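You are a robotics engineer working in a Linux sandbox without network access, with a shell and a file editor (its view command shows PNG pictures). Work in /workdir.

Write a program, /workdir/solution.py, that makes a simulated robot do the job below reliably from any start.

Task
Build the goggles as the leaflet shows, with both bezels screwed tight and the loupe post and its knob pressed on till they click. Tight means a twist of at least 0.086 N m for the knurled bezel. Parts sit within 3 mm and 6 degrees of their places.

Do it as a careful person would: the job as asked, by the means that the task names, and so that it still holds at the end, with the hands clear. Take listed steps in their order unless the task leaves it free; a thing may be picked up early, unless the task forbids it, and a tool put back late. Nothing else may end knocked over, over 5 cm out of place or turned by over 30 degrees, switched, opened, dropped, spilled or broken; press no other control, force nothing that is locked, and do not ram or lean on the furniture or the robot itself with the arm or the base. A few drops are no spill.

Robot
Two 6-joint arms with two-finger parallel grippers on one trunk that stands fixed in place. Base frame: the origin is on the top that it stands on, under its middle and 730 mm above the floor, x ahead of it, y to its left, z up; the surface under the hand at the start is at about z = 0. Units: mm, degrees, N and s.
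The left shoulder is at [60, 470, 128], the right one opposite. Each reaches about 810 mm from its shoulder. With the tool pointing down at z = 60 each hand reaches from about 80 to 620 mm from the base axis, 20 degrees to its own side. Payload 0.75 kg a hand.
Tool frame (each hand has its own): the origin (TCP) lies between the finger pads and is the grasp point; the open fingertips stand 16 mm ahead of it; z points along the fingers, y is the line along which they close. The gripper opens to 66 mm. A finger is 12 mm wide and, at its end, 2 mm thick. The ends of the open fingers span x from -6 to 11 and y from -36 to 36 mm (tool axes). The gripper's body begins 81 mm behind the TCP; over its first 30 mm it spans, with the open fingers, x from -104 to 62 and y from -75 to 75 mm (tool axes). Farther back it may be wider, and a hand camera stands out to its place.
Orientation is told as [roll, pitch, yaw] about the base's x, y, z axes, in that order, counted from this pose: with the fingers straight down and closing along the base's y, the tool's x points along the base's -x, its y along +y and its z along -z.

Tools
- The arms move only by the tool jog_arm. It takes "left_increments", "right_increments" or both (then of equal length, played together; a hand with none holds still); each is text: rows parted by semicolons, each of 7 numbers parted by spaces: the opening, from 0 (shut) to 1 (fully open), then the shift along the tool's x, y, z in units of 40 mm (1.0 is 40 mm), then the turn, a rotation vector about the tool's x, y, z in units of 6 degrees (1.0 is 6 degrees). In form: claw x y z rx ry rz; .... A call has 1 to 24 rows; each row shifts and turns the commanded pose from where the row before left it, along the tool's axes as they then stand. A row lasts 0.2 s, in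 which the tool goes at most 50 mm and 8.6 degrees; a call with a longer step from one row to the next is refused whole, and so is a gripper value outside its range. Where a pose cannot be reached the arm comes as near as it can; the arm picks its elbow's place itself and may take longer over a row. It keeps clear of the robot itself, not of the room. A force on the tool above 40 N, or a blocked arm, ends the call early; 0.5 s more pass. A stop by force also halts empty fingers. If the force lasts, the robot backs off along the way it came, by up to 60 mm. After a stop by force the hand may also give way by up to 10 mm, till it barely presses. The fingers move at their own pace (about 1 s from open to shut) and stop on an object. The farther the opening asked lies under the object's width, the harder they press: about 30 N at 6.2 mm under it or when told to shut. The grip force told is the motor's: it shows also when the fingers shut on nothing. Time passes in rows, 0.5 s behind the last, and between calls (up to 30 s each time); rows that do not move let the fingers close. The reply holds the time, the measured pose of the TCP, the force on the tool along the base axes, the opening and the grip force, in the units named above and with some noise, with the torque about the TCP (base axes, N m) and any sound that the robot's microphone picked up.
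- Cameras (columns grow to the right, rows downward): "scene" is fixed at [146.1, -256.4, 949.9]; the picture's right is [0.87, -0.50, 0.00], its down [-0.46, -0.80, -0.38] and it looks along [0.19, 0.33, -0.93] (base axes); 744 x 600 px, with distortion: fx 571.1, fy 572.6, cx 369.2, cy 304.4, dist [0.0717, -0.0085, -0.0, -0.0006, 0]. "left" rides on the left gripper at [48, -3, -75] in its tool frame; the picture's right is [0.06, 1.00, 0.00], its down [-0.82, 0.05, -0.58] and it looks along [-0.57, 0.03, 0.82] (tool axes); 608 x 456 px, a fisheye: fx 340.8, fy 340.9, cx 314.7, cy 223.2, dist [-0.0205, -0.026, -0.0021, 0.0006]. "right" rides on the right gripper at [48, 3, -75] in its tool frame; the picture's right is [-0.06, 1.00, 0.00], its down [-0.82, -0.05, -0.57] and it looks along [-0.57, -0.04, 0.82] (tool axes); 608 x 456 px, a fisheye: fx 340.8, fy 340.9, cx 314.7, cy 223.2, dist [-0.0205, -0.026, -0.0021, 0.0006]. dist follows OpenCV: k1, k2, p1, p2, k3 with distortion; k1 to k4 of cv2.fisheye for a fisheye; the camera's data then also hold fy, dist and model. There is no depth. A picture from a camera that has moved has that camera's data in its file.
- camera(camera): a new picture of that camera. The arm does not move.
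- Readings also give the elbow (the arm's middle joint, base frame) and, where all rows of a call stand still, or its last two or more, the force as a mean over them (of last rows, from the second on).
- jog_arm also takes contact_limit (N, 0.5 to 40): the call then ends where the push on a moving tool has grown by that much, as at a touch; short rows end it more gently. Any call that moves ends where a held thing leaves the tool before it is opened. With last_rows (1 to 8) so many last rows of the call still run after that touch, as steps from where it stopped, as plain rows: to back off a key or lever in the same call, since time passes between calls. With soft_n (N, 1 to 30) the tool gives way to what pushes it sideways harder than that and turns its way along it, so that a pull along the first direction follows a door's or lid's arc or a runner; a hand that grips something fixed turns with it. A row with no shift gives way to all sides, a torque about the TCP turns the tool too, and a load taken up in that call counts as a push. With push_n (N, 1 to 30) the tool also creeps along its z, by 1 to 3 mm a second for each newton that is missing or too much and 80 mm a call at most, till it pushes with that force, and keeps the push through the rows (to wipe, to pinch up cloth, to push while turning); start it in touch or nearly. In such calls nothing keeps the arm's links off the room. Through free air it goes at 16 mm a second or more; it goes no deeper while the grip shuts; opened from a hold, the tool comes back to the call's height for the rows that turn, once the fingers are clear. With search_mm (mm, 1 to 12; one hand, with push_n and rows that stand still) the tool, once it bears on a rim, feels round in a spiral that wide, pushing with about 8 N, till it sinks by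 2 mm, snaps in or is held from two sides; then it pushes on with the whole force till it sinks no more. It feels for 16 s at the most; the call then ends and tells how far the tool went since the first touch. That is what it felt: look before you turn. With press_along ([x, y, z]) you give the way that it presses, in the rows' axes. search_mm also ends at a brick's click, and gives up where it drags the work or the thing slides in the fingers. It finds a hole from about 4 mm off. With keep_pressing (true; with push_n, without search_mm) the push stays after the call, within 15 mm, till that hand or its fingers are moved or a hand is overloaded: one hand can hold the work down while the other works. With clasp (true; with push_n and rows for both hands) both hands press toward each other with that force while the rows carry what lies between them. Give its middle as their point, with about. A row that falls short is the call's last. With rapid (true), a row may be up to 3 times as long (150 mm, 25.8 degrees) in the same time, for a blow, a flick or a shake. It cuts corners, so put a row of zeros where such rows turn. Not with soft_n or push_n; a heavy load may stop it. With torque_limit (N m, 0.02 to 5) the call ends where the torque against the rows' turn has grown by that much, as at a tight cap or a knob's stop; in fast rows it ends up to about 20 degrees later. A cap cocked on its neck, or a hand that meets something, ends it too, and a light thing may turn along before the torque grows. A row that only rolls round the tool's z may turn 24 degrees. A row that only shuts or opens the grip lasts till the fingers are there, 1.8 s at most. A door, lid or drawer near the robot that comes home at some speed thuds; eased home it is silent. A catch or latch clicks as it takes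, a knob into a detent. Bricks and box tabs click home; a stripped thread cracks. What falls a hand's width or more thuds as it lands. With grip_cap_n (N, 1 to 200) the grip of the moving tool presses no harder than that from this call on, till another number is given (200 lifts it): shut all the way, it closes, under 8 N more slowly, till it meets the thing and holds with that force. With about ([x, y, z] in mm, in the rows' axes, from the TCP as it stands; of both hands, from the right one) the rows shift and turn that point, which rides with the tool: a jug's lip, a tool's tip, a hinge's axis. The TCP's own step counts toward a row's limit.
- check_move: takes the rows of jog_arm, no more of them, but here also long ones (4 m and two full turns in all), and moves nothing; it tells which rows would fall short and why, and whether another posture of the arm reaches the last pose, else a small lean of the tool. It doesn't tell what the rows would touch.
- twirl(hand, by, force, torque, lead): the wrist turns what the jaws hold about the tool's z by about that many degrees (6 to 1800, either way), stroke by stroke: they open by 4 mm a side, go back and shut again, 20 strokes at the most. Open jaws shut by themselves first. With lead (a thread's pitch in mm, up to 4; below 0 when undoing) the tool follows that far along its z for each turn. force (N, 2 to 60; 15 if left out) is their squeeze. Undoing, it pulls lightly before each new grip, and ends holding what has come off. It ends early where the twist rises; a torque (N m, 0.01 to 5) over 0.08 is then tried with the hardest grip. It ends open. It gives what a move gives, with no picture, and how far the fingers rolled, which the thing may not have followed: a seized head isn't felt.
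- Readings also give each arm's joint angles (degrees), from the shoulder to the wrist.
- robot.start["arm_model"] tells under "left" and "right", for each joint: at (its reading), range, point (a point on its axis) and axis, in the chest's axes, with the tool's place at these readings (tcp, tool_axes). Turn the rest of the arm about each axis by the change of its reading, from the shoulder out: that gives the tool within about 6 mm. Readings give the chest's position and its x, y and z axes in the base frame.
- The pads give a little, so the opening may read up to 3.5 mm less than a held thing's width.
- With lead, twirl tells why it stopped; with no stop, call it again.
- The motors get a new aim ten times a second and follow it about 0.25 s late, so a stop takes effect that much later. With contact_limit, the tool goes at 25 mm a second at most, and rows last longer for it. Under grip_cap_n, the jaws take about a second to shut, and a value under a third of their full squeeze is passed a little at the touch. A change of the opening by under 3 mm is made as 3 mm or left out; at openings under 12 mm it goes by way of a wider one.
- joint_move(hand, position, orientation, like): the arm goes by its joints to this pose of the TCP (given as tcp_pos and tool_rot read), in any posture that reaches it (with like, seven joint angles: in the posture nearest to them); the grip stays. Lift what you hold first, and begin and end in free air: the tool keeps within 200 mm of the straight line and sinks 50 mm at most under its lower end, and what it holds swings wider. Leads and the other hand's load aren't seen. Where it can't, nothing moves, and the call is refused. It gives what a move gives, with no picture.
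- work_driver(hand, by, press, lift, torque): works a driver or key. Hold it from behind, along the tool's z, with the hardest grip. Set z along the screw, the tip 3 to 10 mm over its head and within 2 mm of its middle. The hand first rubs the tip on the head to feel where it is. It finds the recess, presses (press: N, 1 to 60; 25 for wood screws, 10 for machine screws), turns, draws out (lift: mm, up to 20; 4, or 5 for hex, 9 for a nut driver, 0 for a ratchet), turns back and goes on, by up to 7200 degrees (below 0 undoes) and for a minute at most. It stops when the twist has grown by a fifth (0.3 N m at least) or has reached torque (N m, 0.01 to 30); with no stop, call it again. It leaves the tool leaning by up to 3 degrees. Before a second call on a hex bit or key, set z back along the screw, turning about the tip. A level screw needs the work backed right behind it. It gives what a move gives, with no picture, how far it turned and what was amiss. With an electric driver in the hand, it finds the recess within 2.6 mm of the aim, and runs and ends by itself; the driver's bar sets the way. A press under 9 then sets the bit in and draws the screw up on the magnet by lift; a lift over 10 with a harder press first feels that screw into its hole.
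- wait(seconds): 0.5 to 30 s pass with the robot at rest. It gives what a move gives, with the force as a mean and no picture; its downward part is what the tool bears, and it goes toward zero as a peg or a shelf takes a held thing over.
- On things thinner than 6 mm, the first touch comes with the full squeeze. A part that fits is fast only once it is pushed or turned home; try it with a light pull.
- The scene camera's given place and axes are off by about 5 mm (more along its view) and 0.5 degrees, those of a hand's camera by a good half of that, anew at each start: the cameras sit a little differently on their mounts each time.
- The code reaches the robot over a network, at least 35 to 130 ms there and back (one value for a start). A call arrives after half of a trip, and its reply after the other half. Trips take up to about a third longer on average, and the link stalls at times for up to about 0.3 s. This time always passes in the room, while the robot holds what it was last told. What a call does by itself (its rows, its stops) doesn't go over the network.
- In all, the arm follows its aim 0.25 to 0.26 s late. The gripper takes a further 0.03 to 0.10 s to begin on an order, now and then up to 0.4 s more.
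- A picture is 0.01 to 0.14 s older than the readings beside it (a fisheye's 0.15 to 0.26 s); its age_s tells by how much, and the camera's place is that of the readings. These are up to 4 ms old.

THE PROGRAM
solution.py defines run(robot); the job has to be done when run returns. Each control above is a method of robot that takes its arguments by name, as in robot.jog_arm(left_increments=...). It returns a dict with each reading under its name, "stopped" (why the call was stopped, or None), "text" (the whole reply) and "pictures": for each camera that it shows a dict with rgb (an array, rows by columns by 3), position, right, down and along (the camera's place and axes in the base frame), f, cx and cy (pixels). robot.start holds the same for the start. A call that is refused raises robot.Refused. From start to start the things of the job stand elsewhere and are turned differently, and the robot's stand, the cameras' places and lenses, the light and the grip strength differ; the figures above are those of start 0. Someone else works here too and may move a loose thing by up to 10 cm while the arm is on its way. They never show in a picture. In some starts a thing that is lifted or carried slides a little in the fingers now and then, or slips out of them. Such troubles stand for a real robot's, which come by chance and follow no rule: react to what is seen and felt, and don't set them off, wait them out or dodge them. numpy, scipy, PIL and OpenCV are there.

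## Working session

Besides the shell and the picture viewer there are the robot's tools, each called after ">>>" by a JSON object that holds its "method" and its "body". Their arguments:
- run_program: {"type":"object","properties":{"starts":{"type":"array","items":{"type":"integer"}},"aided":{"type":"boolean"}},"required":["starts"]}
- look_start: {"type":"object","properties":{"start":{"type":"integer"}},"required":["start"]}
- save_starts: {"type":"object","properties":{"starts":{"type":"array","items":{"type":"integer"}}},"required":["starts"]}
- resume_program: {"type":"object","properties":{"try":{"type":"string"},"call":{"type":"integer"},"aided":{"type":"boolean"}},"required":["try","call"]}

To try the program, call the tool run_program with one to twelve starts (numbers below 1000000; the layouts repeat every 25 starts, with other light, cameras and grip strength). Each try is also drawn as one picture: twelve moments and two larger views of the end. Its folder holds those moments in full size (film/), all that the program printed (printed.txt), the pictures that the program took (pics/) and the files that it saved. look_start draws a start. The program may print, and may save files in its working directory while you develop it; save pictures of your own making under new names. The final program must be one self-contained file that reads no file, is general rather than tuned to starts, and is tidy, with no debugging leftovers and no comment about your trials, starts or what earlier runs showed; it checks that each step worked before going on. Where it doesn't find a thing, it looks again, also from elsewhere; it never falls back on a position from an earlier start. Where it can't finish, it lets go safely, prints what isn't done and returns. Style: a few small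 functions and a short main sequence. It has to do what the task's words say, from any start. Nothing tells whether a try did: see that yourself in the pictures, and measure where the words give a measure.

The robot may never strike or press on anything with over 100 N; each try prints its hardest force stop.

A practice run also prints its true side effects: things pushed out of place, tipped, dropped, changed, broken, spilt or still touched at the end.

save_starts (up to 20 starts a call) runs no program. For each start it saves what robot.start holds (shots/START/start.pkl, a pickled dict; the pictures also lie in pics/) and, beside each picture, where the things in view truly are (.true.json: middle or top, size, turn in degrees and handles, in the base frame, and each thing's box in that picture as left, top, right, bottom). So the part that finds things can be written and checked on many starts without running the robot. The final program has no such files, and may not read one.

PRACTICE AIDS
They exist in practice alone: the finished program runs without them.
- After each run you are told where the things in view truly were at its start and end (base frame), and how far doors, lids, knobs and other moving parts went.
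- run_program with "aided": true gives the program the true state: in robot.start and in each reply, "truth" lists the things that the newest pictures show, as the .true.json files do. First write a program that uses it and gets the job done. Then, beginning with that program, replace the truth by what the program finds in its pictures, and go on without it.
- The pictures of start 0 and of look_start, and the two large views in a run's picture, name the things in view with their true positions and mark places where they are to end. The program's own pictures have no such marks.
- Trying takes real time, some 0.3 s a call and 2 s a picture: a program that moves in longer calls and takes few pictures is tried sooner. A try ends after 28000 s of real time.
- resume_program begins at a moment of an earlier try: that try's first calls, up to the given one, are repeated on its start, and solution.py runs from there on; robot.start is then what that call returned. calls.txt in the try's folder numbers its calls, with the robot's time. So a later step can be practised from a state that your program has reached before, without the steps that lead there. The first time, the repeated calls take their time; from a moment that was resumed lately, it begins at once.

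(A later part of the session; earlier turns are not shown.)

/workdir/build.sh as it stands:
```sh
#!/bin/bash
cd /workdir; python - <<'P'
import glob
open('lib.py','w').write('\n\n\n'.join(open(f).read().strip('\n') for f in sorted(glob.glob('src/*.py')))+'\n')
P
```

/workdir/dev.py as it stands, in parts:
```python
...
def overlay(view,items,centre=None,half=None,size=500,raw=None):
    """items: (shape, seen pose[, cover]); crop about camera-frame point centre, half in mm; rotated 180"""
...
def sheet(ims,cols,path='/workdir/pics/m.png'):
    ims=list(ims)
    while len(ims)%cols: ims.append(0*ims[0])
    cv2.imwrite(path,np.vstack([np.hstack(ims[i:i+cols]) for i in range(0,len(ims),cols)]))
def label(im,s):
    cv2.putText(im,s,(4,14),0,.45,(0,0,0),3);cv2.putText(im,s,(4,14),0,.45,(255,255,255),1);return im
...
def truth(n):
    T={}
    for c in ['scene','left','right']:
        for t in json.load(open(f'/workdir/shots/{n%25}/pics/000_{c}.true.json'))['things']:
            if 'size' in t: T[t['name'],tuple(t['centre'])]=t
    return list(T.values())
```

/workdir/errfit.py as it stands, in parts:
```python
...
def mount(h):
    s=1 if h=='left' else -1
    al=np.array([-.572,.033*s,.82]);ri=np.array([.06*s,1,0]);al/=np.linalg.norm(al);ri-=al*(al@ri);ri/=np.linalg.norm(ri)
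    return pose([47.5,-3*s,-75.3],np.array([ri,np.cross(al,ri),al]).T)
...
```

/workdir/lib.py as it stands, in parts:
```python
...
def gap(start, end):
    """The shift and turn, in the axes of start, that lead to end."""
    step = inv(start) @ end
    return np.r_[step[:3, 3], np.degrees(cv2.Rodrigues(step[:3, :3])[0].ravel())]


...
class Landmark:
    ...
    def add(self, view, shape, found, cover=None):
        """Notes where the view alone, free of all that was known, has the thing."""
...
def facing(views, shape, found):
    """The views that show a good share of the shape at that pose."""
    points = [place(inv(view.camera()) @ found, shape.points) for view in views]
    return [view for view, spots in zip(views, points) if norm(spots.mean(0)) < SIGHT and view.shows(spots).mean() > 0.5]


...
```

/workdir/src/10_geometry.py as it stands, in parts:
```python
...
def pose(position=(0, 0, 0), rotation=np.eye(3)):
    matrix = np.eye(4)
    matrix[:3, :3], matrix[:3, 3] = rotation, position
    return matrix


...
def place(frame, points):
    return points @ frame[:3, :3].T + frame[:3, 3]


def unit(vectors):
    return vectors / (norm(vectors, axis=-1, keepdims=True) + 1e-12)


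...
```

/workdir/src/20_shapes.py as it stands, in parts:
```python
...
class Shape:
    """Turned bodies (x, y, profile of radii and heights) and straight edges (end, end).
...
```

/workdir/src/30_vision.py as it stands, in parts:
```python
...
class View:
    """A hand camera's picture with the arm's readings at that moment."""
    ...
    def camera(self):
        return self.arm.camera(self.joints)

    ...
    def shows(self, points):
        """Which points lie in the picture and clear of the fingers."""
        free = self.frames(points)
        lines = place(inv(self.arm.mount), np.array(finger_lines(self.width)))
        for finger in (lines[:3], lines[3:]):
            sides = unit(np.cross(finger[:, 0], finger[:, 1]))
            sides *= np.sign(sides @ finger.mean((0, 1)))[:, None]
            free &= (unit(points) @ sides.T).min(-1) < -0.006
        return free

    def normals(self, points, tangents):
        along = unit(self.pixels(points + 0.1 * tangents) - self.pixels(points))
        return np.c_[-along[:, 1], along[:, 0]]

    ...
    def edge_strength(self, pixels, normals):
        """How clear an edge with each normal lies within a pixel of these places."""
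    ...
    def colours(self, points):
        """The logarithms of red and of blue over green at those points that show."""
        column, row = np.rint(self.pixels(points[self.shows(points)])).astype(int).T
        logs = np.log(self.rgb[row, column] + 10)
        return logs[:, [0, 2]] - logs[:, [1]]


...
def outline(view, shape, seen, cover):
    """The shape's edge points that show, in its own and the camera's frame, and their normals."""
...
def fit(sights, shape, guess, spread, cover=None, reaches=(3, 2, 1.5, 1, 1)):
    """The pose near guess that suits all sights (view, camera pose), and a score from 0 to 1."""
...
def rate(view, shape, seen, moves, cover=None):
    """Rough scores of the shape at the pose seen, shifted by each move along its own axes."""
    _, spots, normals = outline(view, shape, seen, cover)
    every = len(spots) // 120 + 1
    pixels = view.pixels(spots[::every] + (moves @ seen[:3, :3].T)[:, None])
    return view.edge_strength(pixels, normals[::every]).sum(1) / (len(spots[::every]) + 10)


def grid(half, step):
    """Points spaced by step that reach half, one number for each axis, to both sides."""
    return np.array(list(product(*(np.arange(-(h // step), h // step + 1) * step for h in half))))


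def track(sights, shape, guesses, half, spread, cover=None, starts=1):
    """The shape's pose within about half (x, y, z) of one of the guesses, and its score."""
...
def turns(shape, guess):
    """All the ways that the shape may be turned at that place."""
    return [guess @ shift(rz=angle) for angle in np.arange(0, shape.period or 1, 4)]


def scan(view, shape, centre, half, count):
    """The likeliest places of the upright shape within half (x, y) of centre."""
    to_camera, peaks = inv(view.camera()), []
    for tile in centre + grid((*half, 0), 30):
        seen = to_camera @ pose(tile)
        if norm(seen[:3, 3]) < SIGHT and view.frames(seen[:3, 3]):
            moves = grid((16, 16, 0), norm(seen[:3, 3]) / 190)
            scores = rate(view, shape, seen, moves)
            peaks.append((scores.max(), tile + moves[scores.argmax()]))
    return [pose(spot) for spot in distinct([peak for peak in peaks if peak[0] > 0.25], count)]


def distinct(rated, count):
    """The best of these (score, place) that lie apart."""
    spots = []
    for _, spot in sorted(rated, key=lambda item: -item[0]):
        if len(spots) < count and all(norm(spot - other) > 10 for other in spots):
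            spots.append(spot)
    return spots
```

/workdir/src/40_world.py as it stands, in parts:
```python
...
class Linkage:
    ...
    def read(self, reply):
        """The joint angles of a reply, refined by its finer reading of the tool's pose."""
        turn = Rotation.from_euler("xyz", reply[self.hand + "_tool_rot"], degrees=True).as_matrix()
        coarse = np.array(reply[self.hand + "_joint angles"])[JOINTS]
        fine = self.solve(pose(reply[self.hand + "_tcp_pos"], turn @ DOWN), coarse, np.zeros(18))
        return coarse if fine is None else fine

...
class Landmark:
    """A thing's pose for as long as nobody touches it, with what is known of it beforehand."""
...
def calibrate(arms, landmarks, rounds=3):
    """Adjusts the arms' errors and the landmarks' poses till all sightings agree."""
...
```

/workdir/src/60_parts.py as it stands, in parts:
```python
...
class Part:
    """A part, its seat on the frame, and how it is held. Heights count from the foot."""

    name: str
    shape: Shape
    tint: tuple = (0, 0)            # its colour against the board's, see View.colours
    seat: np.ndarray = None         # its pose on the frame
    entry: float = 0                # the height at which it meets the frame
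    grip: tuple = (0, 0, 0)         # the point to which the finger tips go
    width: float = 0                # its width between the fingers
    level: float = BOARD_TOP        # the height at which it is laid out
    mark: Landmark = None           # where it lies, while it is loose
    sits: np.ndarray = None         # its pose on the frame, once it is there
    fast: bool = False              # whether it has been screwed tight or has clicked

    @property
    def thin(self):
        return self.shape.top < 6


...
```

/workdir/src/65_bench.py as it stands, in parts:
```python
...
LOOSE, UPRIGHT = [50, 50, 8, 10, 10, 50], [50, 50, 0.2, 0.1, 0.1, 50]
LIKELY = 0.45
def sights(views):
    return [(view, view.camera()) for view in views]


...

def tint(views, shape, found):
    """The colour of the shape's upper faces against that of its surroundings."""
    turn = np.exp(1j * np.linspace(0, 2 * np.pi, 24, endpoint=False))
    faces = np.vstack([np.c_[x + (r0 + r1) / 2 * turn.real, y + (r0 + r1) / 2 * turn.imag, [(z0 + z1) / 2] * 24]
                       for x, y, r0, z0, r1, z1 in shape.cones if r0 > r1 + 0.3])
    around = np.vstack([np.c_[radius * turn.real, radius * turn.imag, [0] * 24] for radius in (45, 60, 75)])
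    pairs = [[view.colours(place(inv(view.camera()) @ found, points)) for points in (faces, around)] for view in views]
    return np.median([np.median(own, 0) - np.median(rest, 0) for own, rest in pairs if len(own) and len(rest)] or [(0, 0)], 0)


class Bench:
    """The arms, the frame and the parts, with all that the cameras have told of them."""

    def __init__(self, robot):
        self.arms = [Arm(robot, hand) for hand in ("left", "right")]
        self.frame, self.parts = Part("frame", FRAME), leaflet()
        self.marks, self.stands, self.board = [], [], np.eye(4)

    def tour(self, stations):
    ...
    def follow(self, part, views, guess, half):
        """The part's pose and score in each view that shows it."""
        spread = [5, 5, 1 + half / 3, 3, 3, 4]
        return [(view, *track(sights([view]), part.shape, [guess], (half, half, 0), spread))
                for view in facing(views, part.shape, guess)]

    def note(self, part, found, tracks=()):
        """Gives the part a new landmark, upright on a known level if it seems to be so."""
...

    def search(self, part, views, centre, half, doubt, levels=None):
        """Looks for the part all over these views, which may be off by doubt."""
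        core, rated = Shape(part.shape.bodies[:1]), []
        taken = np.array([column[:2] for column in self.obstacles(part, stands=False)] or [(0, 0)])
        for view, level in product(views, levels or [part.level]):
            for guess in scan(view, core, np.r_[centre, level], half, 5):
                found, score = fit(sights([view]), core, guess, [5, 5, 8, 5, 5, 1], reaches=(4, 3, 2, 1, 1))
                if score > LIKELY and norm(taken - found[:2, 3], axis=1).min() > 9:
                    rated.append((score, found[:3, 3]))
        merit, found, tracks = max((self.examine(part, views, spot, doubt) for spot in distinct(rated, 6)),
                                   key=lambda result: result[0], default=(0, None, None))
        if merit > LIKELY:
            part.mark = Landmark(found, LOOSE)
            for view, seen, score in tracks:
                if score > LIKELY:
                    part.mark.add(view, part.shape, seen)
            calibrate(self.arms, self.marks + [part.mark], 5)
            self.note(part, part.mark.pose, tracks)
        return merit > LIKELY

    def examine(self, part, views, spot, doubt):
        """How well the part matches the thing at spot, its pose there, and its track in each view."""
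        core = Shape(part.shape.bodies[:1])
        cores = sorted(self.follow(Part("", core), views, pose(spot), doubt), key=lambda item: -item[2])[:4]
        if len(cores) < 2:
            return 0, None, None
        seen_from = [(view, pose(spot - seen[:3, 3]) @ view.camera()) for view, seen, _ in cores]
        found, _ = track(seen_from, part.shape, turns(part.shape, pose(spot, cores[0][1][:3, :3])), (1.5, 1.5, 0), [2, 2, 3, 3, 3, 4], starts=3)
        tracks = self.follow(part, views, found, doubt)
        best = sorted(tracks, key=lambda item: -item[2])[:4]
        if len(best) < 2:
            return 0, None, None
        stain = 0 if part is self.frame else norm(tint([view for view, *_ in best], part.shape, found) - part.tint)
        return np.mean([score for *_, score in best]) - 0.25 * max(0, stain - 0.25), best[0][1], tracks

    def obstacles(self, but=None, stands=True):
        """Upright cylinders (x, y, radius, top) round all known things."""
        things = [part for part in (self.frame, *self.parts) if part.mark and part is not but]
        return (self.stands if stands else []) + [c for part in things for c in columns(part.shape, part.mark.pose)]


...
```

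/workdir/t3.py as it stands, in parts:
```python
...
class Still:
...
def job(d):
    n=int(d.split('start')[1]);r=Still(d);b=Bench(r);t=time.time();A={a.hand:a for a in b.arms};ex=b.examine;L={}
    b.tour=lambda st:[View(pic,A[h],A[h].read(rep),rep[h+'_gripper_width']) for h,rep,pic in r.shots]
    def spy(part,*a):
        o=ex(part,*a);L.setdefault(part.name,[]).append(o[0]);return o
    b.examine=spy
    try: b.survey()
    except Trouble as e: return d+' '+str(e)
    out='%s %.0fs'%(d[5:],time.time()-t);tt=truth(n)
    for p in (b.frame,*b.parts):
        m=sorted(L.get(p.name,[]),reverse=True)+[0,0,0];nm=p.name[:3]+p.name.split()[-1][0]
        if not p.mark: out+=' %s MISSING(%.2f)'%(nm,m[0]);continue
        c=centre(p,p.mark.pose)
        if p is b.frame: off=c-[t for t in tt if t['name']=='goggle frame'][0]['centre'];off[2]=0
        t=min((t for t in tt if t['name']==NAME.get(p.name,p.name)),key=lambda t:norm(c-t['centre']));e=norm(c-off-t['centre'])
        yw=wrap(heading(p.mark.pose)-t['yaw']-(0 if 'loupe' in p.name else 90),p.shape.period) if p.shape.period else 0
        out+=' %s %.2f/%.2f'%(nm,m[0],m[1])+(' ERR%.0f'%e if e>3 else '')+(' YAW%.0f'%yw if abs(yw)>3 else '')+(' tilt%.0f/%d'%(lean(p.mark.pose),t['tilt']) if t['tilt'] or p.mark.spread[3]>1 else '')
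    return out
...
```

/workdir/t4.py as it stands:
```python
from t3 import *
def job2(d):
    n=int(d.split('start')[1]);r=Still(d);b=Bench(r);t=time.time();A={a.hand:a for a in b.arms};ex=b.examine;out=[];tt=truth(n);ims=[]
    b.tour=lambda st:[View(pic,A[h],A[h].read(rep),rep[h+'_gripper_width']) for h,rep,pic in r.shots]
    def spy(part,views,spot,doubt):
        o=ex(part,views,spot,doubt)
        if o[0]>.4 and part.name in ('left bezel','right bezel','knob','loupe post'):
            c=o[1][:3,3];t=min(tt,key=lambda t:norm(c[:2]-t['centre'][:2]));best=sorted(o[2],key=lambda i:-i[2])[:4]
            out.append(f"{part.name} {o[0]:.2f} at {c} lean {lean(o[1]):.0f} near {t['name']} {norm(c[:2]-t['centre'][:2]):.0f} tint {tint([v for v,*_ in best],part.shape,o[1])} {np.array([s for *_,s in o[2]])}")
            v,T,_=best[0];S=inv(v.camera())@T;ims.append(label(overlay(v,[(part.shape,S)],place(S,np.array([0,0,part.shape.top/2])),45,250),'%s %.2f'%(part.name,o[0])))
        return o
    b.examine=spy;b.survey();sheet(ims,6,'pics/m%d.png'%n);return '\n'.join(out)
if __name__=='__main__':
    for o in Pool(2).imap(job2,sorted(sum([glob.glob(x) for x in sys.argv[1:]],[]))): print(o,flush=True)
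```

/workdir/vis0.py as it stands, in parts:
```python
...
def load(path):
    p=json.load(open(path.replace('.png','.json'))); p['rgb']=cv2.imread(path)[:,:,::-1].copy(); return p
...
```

```bash
cd /workdir; export OMP_NUM_THREADS=1 OPENBLAS_NUM_THREADS=1; python - <<'E'
import re
s=open('src/30_vision.py').read()
s=s.replace('''    _, spots, normals = outline(view, shape, seen, cover)
    every = len(spots) // 120 + 1
    pixels = view.pixels(spots[::every] + (moves @ seen[:3, :3].T)[:, None])
    return view.edge_strength(pixels, normals[::every]).sum(1) / (len(spots[::every]) + 10)
''','''    _, spots, normals = outline(view, shape, seen, cover)
    scores, best = np.zeros(len(moves)), np.arange(len(moves))
    for count in (25, 120):
        every = len(spots) // count + 1
        pixels = view.pixels(np.float32(spots[::every] + (moves[best] @ seen[:3, :3].T)[:, None]))
        scores[best] = view.edge_strength(pixels, normals[::every]).sum(1) / (len(spots[::every]) + 10)
        best = np.argsort(-scores)[:100]
    return scores
''')
s=s.replace('''    for tile in centre + grid((*half, 0), 30):''','''    for tile in centre + grid((half[0] + 20, half[1] + 20, 0), 44):''')
s=s.replace('''moves = grid((16, 16, 0), norm(seen[:3, 3]) / 190)''','''moves = grid((23, 23, 0), norm(seen[:3, 3]) / 190)''')
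s=s.replace('''    return np.array(list(product(*(np.arange(-(h // step), h // step + 1) * step for h in half))))''','''    return np.stack(np.meshgrid(*(np.arange(-(h // step), h // step + 1) * step for h in half)), -1).reshape(-1, 3)''')
s=s.replace('''            sides = unit(np.cross(finger[:, 0], finger[:, 1]))''','''            sides = unit(np.cross(finger[:, 0], finger[:, 1]))''')
open('src/30_vision.py','w').write(s)
s=open('src/65_bench.py').read()
a=s.index('def tint(');b=s.index('class Bench')
s=s[:a]+'''def tint(view, shape, found):
    """The colour of the shape's upper faces against that of its surroundings."""
    turn = np.exp(1j * np.linspace(0, 2 * np.pi, 24, endpoint=False))
    faces = np.vstack([np.c_[x + (r0 + r1) / 2 * turn.real, y + (r0 + r1) / 2 * turn.imag, [(z0 + z1) / 2] * 24]
                       for x, y, r0, z0, r1, z1 in shape.cones if r0 > r1 + 0.3])
    around = np.vstack([np.c_[radius * turn.real, radius * turn.imag, [0] * 24] for radius in (45, 60, 75)])
    own, rest = (view.colours(place(inv(view.camera()) @ found, points)) for points in (faces, around))
    return np.median(own, 0) - np.median(rest, 0) if len(own) and len(rest) else np.zeros(2)


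def merit(part, view, found, score):
    """The score of a match, less what its colour speaks against it."""
    return score - 0.25 * max(0, norm(tint(view, part.shape, found) - part.tint) - 0.2) if part.tint else score


'''+s[b:]
a=s.index('    def search(');b=s.index('    def obstacles')
s=s[:a]+'''    def search(self, part, views, centre, half, doubt, levels=None):
        """Looks for the part all over these views, which may be off by doubt."""
        core, rated = Part("", Shape(part.shape.bodies[:1]), part.tint), []
        taken = np.array(self.obstacles(part, stands=False) or [(0, 0, 0, 0)])
        for view, level in product(views, levels or [part.level]):
            for guess in scan(view, core.shape, np.r_[centre, level], half, 6):
                found, score = fit(sights([view]), core.shape, guess, [5, 5, doubt / 4, 4, 4, 1], reaches=(4, 3, 2, 1, 1))
                if score > LIKELY and (norm(taken[:, :2] - found[:2, 3], axis=1) > taken[:, 2]).all():
                    rated.append((merit(core, view, found, score), found[:3, 3]))
        best, found, tracks = max((self.examine(part, core, views, spot, doubt) for spot in distinct(rated, 5)),
                                  key=lambda result: result[0], default=(0, None, None))
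        if best > LIKELY:
            part.mark = Landmark(found, LOOSE)
            for view, seen, score in tracks:
                if score > LIKELY:
                    part.mark.add(view, part.shape, seen)
            calibrate(self.arms, self.marks + [part.mark], 5)
            self.note(part, part.mark.pose, tracks)
        return best > LIKELY

    def examine(self, part, core, views, spot, doubt):
        """How well the part matches the thing at spot, its pose there, and its track in each view."""
        cores = sorted(self.follow(core, views, pose(spot), doubt), key=lambda item: -item[2])[:4]
        if len(cores) < 2:
            return 0, None, None
        seen_from = [(view, pose(spot - seen[:3, 3]) @ view.camera()) for view, seen, _ in cores]
        found, _ = track(seen_from, part.shape, turns(part.shape, pose(spot, cores[0][1][:3, :3])), (1.5, 1.5, 0), [2, 2, 1, 3, 3, 4], starts=3)
        tracks = self.follow(part, views, found, doubt)
        merits = sorted((merit(part, *item) for item in tracks), reverse=True)
        if len(tracks) < 2:
            return 0, None, None
        return np.mean(merits[:max(4, len(merits) * 2 // 3)]), max(tracks, key=lambda item: item[2])[1], tracks

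'''+s[b:]
s=s.replace('spread = [5, 5, 1 + half / 3, 3, 3, 4]','spread = [5, 5, 0.5 + half / 4, 3, 3, 4]')
open('src/65_bench.py','w').write(s)
s=open('src/60_parts.py').read()
s=s.replace('tint: tuple = (0, 0)           ','tint: tuple = ()               ')
open('src/60_parts.py','w').write(s)
s=open('t3.py').read()
s=s.replace("o=ex(part,*a);L.setdefault(part.name,[]).append(o[0]);return o","o=ex(part,*a);L.setdefault(part.name,[]).append((o[0],o[1][:2,3] if o[0] else np.zeros(2),np.median([tint(v,part.shape,T) for v,T,s in o[2]],0) if o[0] else 0));return o")
s=s.replace("m=sorted(L.get(p.name,[]),reverse=True)+[0,0,0];","q=sorted(L.get(p.name,[]),key=lambda i:-i[0]);m=[i[0] for k,i in enumerate(q) if k==0 or norm(i[1]-q[0][1])>15]+[0,0,0];")
s=s.replace("out+=' %s %.2f/%.2f'%(nm,m[0],m[1])","out+=' %s %.2f/%.2f'%(nm,m[0],m[1])+(str(q[0][2]) if os.environ.get('TINT') else '')")
open('t3.py','w').write(s)
E
./build.sh; TINT=1 timeout 570 python t3.py 'runs/013_start*'
```

```text
013_start0 65s fraf 0.84/0.77[ 0.09 -0.4 ] grel 0.74/0.53[-1.03 -0.55] oral 0.86/0.55[ 0.4  -1.13] cogf 0.82/0.41[ 0.19 -0.22] crof 0.74/0.54[-0.05  0.11] lefb 0.72/0.66[ 0.05 -0.37] tilt13/13 rigb 0.67/0.47[-0.03 -0.38] loup 0.66/0.32[-0.06  0.11] larl 0.78/0.53[ 0.04 -0.28] smal 0.75/0.32[ 0.07 -0.3 ] knok 0.61/0.49[ 0.25 -0.21]
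013_start1 68s fraf 0.85/0.76[ 0.12 -0.47] grel 0.75/0.53[-0.21  0.28] oral 0.86/0.30[ 0.43 -1.13] cogf 0.79/0.45[ 0.34 -0.25] crof 0.78/0.51[-0.04  0.1 ] lefb 0.78/0.78[-0.11 -0.21] rigb 0.78/0.53[ 0.01 -0.37] loup 0.65/0.26[-0.05  0.09] larl 0.82/0.43[ 0.07 -0.3 ] smal 0.78/0.40[ 0.11 -0.3 ] knok 0.53/0.50[ 0.21 -0.2 ]
013_start10 67s fraf 0.78/0.72[ 0.06 -0.39] grel 0.75/0.64[-0.98 -0.55] oral 0.84/0.61[ 0.4  -1.15] cogf 0.76/0.63[ 0.11 -0.24] crof 0.65/0.52[-0.03  0.09] ERR41 tilt5/0 lefb 0.79/0.75[-0.02 -0.31] rigb 0.75/0.47[ 0.09 -0.33] ERR4 loup 0.69/0.41[-0.02  0.1 ] larl 0.77/0.34[ 0.04 -0.28] ERR3 YAW6 smal 0.78/0.40[ 0.09 -0.3 ] ERR3 knok 0.67/0.47[ 0.24 -0.17]
013_start13 68s fraf 0.80/0.76[ 0.15 -0.45] grel 0.71/0.52[-0.2  0.1] oral 0.86/0.53[ 0.45 -1.1 ] cogf 0.82/0.46[ 0.26 -0.29] crof 0.72/0.57[-0.02  0.09] lefb 0.77/0.74[ 0.04 -0.41] rigb 0.74/0.48[ 0.15 -0.52] tilt15/14 loup 0.71/0.36[-0.06  0.11] larl 0.79/0.33[ 0.04 -0.28] smal 0.79/0.41[ 0.03 -0.27] knok 0.60/0.51[ 0.34 -0.27] tilt27/0
013_start18 63s fraf 0.79/0.75[ 0.11 -0.44] grel 0.73/0.55[-1.07 -0.54] oral 0.84/0.40[ 0.45 -1.11] ERR4 tilt1/0 cogf 0.81/0.50[ 0.28 -0.26] crof 0.77/0.54[-0.02  0.07] ERR6 tilt2/0 lefb 0.79/0.76[ 0.1  -0.47] ERR10 rigb 0.76/0.30[ 0.01 -0.25] loup 0.69/0.39[-0.04  0.09] larl 0.77/0.34[ 0.07 -0.3 ] smal 0.76/0.35[ 0.1  -0.32] ERR10 knok 0.62/0.56[ 0.25 -0.23]
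013_start20 64s fraf 0.82/0.76[ 0.1 -0.4] grel 0.69/0.53[-0.57 -0.23] oral 0.86/0.55[ 0.4  -1.18] ERR3 cogf 0.80/0.51[ 0.25 -0.28] crof 0.74/0.55[-0.02  0.09] ERR4 lefb 0.77/0.76[-0.05 -0.36] ERR4 tilt10/10 rigb 0.76/0.39[ 0.2  -0.55] ERR4 loup 0.66/0.46[-0.03  0.08] larl 0.77/0.51[ 0.07 -0.31] ERR3 smal 0.70/0.38[ 0.08 -0.3 ] ERR4 knok 0.70/0.44[ 0.35 -0.32] ERR3
013_start21 62s fraf 0.81/0.79[ 0.18 -0.52] grel 0.76/0.71[-0.96 -0.46] oral 0.69/0.55[-0.08 -0.44] cogf 0.72/0.44[ 0.41 -0.36] crof 0.77/0.43[-0.05  0.12] lefb 0.75/0.62[ 0.13 -0.5 ] rigb 0.60/0.24[-0.01 -0.31] tilt18/18 loup 0.62/0.32[0.01 0.03] larl 0.78/0.43[ 0.08 -0.3 ] smal 0.70/0.40[ 0.1  -0.32] knok 0.63/0.51[ 0.4  -0.34] ERR3
013_start23 64s fraf 0.82/0.74[ 0.18 -0.49] grel 0.69/0.48[-0.33 -0.02] oral 0.83/0.52[ 0.47 -1.17] cogf 0.80/0.51[ 0.27 -0.27] crof 0.74/0.56[0.01 0.05] lefb 0.80/0.73[ 0.2  -0.56] rigb 0.73/0.48[-0.03 -0.07] loup 0.69/0.31[-0.04  0.1 ] larl 0.79/0.48[ 0.1  -0.31] smal 0.72/0.38[ 0.11 -0.28] knok 0.64/0.46[ 0.18 -0.13] tilt20/0
013_start3 64s fraf 0.84/0.76[ 0.14 -0.45] grel 0.72/0.52[-0.25  0.05] oral 0.86/0.37[ 0.48 -1.15] cogf 0.80/0.30[ 0.19 -0.24] crof 0.77/0.56[-0.03  0.09] lefb 0.80/0.78[-0.07 -0.22] rigb 0.79/0.30[ 0.14 -0.49] loup 0.69/0.37[-0.05  0.12] larl 0.82/0.38[ 0.06 -0.28] smal 0.78/0.40[ 0.09 -0.29] knok 0.63/0.50[ 0.08 -0.06]
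013_start4 64s fraf 0.85/0.78[ 0.15 -0.46] grel 0.70/0.52[-0.2  0.1] oral 0.86/0.38[ 0.44 -1.12] cogf 0.80/0.40[ 0.27 -0.27] crof 0.76/0.54[-0.02  0.09] lefb 0.80/0.67[ 0.07 -0.47] tilt14/14 rigb 0.68/0.37[ 0.13 -0.44] tilt18/18 loup 0.71/0.34[-0.06  0.12] larl 0.79/0.46[ 0.05 -0.27] smal 0.75/0.46[ 0.08 -0.34] knok 0.58/0.57[ 0.26 -0.57] ERR337 tilt31/0
013_start5 62s fraf 0.73/0.67[ 0.11 -0.41] grel 0.67/0.53[-0.15  0.12] oral 0.86/0.56[ 0.42 -1.1 ] cogf 0.77/0.47[ 0.35 -0.25] crof 0.77/0.50[-0.04  0.09] lefb 0.71/0.69[ 0.03 -0.32] tilt12/13 rigb 0.65/0.48[ 0.02 -0.43] tilt10/10 loup 0.62/0.47[-0.04  0.11] larl 0.79/0.56[ 0.08 -0.29] smal 0.78/0.38[ 0.08 -0.33] knok 0.69/0.49[ 0.31 -0.23]
013_start7 66s fraf 0.74/0.69[ 0.17 -0.5 ] grel 0.71/0.52[-0.26 -0.  ] oral 0.86/0.51[ 0.46 -1.13] cogf 0.76/0.37[ 0.33 -0.28] crof 0.70/0.52[0.01 0.05] lefb 0.74/0.73[ 0.   -0.33] rigb 0.72/0.35[-0.01 -0.15] loup 0.65/0.38[-0.03  0.07] larl 0.78/0.55[ 0.11 -0.33] smal 0.73/0.44[ 0.13 -0.33] knok 0.65/0.64[ 0.26 -0.58] ERR221 tilt20/0
```

View /workdir/pics/m.png

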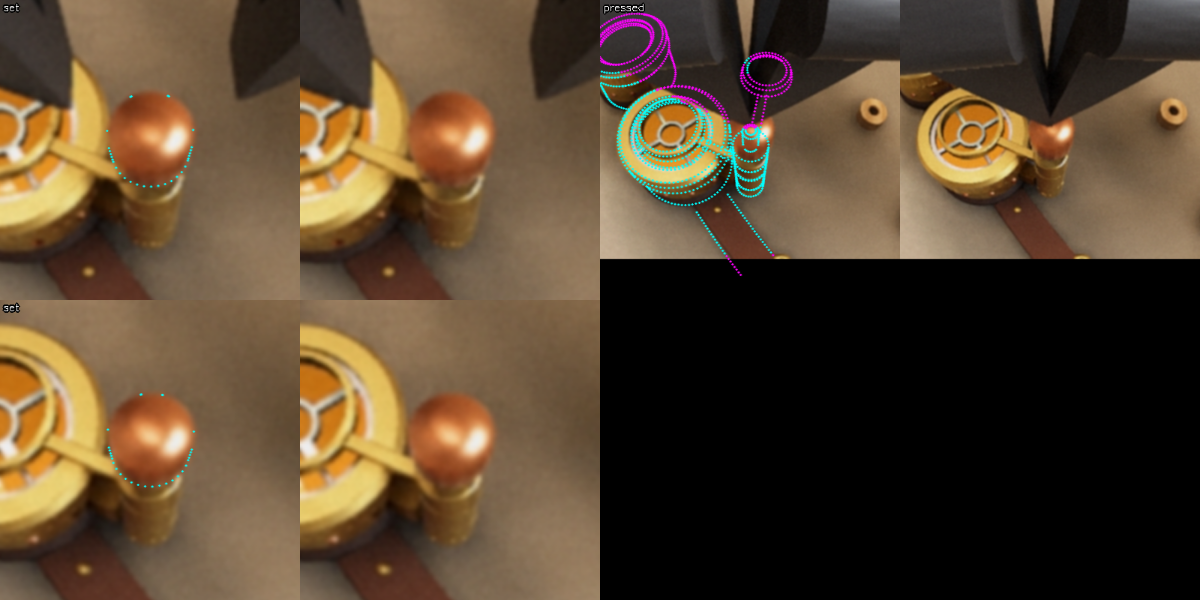

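```bash
cd /workdir; export OMP_NUM_THREADS=1 OPENBLAS_NUM_THREADS=1; sed -i 's/    for a in b.arms: a.robot=None/    del b.tour,b.examine\n    for a in b.arms: a.robot=None/' t4.py; P="knob,cross fret" python t4.py runs/013_start4 runs/013_start7 runs/013_start10 runs/013_start18
```

```text
10 cross fret 0.52 at [315.08 260.56  19.58] lean 7 near silver cross fret 35 [0.38 0.78 0.21 0.71 0.21] sc [2.53 2.96 3.05]
10 cross fret 0.52 at [313.37 275.96  13.02] lean 5 near silver cross fret 38 [0.72 0.23 0.11 0.4  0.72] sc [3.04 2.98 1.86]
10 cross fret 0.65 at [314.9  261.86  16.71] lean 6 near silver cross fret 35 [0.73 0.78 0.13 0.72 0.38] sc [2.1  5.63 2.73]
10 cross fret 0.52 at [ 410.91 -101.18   18.56] lean 0 near copper cog fret 10 [0.57 0.55 0.62 0.58 0.32] sc [0.41 0.44 0.7 ]
10 knob 0.67 at [500.18 -32.83  10.53] lean 9 near copper knob 9 [0.6  0.62 0.63 0.71 0.66 0.69 0.63 0.7  0.68] sc [0.52 1.3  0.43]
10 knob 0.47 at [454.73 -29.46   7.33] lean 12 near loupe post 16 [0.55 0.54 0.46 0.49 0.56 0.36 0.28 0.41 0.42] sc [3.27 2.22 0.44]
18 cross fret 0.77 at [354.86 268.28  27.95] lean 2 near silver cross fret 6 [0.73 0.76 0.87 0.73 0.73] sc [1.2  1.67 1.2 ]
18 cross fret 0.54 at [ 419.86 -118.54   21.77] lean 2 near copper cog fret 10 [0.64 0.61 0.55 0.64] sc [1.14 0.88 1.14]
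18 knob 0.62 at [405.35 -31.32  12.35] lean 5 near copper knob 5 [0.65 0.54 0.58 0.61 0.66 0.64 0.52 0.59 0.65] sc [0.78 0.48 0.83]
18 knob 0.51 at [337.08 346.49   4.78] lean 1 near small loupe 22 [0.63 0.45 0.51] sc [0.59 3.23 0.63]
18 knob 0.56 at [493.64  76.83   4.68] lean 3 near large loupe 30 [0.51 0.57 0.59 0.49 0.59 0.51 0.58] sc [1.1  5.14 0.73]
18 knob 0.45 at [340.27 -18.78   4.56] lean 9 near goggle frame 70 [0.29 0.59 0.59 0.56 0.38 0.29 0.49 0.28 0.36] sc [3.88 4.31 1.05]
4 cross fret 0.76 at [351.94 264.34  19.18] lean 0 near silver cross fret 2 [0.58 0.73 0.76 0.86 0.71 0.72] sc [0.21 0.25 0.4 ]
4 cross fret 0.54 at [ 417.56 -110.99   17.49] lean 0 near copper cog fret 3 [0.59 0.58 0.64 0.61] sc [0.1  0.35 0.35]
4 knob 0.57 at [ 304.77 -231.16    9.62] lean 11 near copper knob 3 [0.62 0.59 0.61 0.62] sc [0.39 0.79 0.98]
4 knob 0.48 at [453.39 -37.26   4.83] lean 9 near loupe post 14 [0.56 0.48 0.43 0.46 0.56 0.45 0.47 0.47] sc [2.79 6.01 0.72]
4 knob 0.58 at [567.39 -14.55  24.54] lean 18 near loupe post 129 [0.68 0.58 0.55] sc [1.48 0.74 2.18]
7 cross fret 0.70 at [348.7  262.53  19.07] lean 2 near silver cross fret 3 [0.67 0.64 0.81 0.63 0.7 ] sc [1.45 0.54 1.14]
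7 cross fret 0.52 at [ 414.09 -110.84   16.15] lean 2 near copper cog fret 1 [0.56 0.55 0.63 0.5  0.53] sc [2.42 3.12 0.67]
7 knob 0.64 at [506.25 132.17   8.43] lean 15 near copper knob 4 [0.63 0.67 0.69 0.63 0.56 0.56 0.56 0.59] sc [2.19 2.14 1.74]
7 knob 0.65 at [560.38 -76.7   25.28] lean 17 near loupe post 127 [0.67 0.67] sc [3.45 0.73 3.48]
```

View /workdir/pics/m.png

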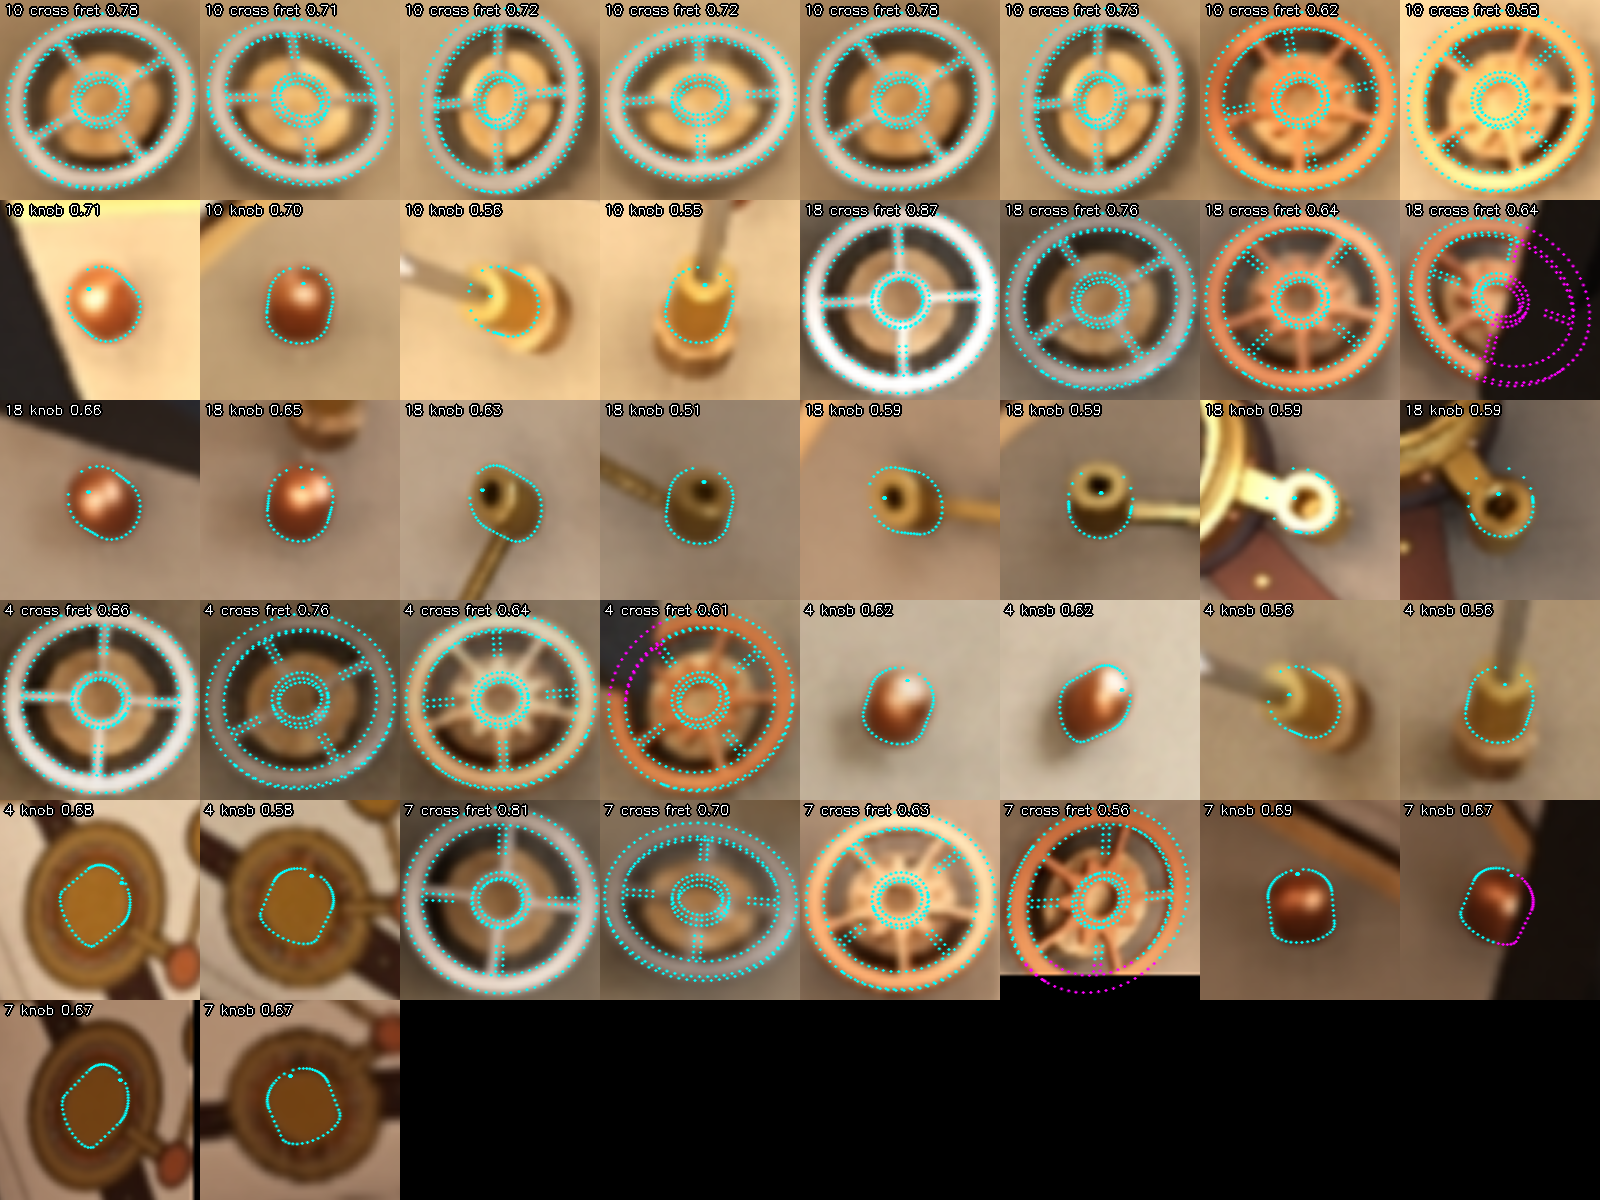

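```bash
cd /workdir; export OMP_NUM_THREADS=1 OPENBLAS_NUM_THREADS=1; ls runs/013_start10; cat > t5.py <<'E'
from t3 import *
n=int(sys.argv[1]);b,_=pickle.load(open('state/survey_%d.pkl'%n,'rb'));r=Still('runs/013_start%d'%n);A={a.hand:a for a in b.arms}
V=[View(pic,A[h],A[h].read(rep),rep[h+'_gripper_width']) for h,rep,pic in r.shots]
for a in b.arms: print(a.hand,a.errors,a.mount[:3,3])
for p in (b.frame,*b.parts): print(p.name,p.mark.pose[:3,3],[(a.hand[0],round(norm(gap(p.mark.pose,a.camera(j)@s)[:3]),1)) for a,j,s,i in p.mark.sightings])
sheet([label(overlay(v,[(p.shape,inv(v.camera())@p.mark.pose) for p in (b.frame,*b.parts) if facing([v],p.shape,p.mark.pose)],size=560)[60:-60],v.arm.hand) for v in V[8:14]],3)
E
python t5.py 10 | sed 's/np.float64//g'; python -c "
from dev import *
print([(t['name'],t['centre']) for t in truth(10)])"
```

```text
boot.pkl
calls.pkl
calls.txt
film
film.png
pics
printed.txt
solution.py
left [-1.94 -0.96 -0.27  0.19  0.04 -0.04  1.03  0.09  0.03 -5.51 -0.37 -4.11 -0.32  0.34 -0.03  0.19  0.11  0.06] [ 48.9   -5.38 -75.87]
right [ 1.89  1.03  1.22 -0.02  0.9   0.04 -0.2  -0.82 -0.32  2.33 -1.09 -4.32  0.02  0.31  0.33 -0.1   0.02 -0.06] [ 44.28   2.64 -73.27]
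frame [329.16  16.96   9.1 ] [('r', (0.5)), ('r', (0.3)), ('r', (0.2)), ('r', (0.5)), ('r', (0.4)), ('r', (1.0)), ('l', (0.3)), ('l', (0.5)), ('l', (0.5)), ('l', (0.2)), ('l', (0.2))]
green lens [ 356.32 -158.76   19.07] [('r', (7.5)), ('r', (2.0)), ('r', (0.3)), ('r', (3.5)), ('r', (2.2))]
orange lens [416.64 227.2   18.72] [('r', (0.9)), ('l', (8.2)), ('l', (1.9)), ('l', (2.9)), ('l', (2.8))]
cog fret [ 420.87 -102.78   18.84] [('r', (2.7)), ('r', (0.1)), ('r', (0.4)), ('r', (2.5)), ('l', (2.4))]
cross fret [312.97 270.46  14.04] []
left bezel [242.88 271.44   9.  ] [('r', (0.2)), ('l', (1.4)), ('l', (0.6)), ('l', (2.3)), ('l', (1.5))]
right bezel [ 488.75 -190.18    8.99] [('r', (0.2)), ('r', (0.2)), ('r', (2.4))]
loupe post [444.9  -27.52   9.14] [('r', (6.9)), ('r', (5.4)), ('r', (3.8)), ('r', (0.9)), ('r', (3.6)), ('l', (2.4)), ('l', (10.8)), ('l', (3.5)), ('l', (9.2))]
large loupe [433.71  88.83   9.11] [('r', (0.6)), ('r', (0.7)), ('r', (3.6)), ('r', (0.5)), ('r', (2.9)), ('l', (1.5)), ('l', (3.2)), ('l', (2.2)), ('l', (0.4)), ('l', (2.3)), ('l', (4.5))]
small loupe [337.56 382.91   9.  ] [('l', (4.9)), ('l', (7.4)), ('l', (3.9))]
knob [499.59 -32.08   9.02] [('r', (5.1)), ('r', (4.8)), ('r', (3.6)), ('r', (4.5)), ('r', (3.9)), ('l', (3.3)), ('l', (5.5)), ('l', (2.6)), ('l', (3.9))]
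[('goggle frame', [325.0, 50.0, 27.0]), ('green lens', [350.0, -165.0, 21.0]), ('orange lens', [415.0, 220.0, 21.0]), ('copper cog fret', [415.0, -110.0, 21.0]), ('silver cross fret', [350.0, 265.0, 21.0]), ('large loupe', [436.0, 65.0, 15.0]), ('small loupe', [332.0, 357.0, 15.0]), ('knurled bezel', [242.0, 266.0, 15.0]), ('knurled bezel', [482.0, -198.0, 15.0]), ('loupe post', [440.0, -35.0, 40.0]), ('copper knob', [495.0, -40.0, 17.0]), ('beige project board', [370.0, 50.0, 10.0]), ('goggles leaflet', [640.0, 50.0, 133.0])]
```

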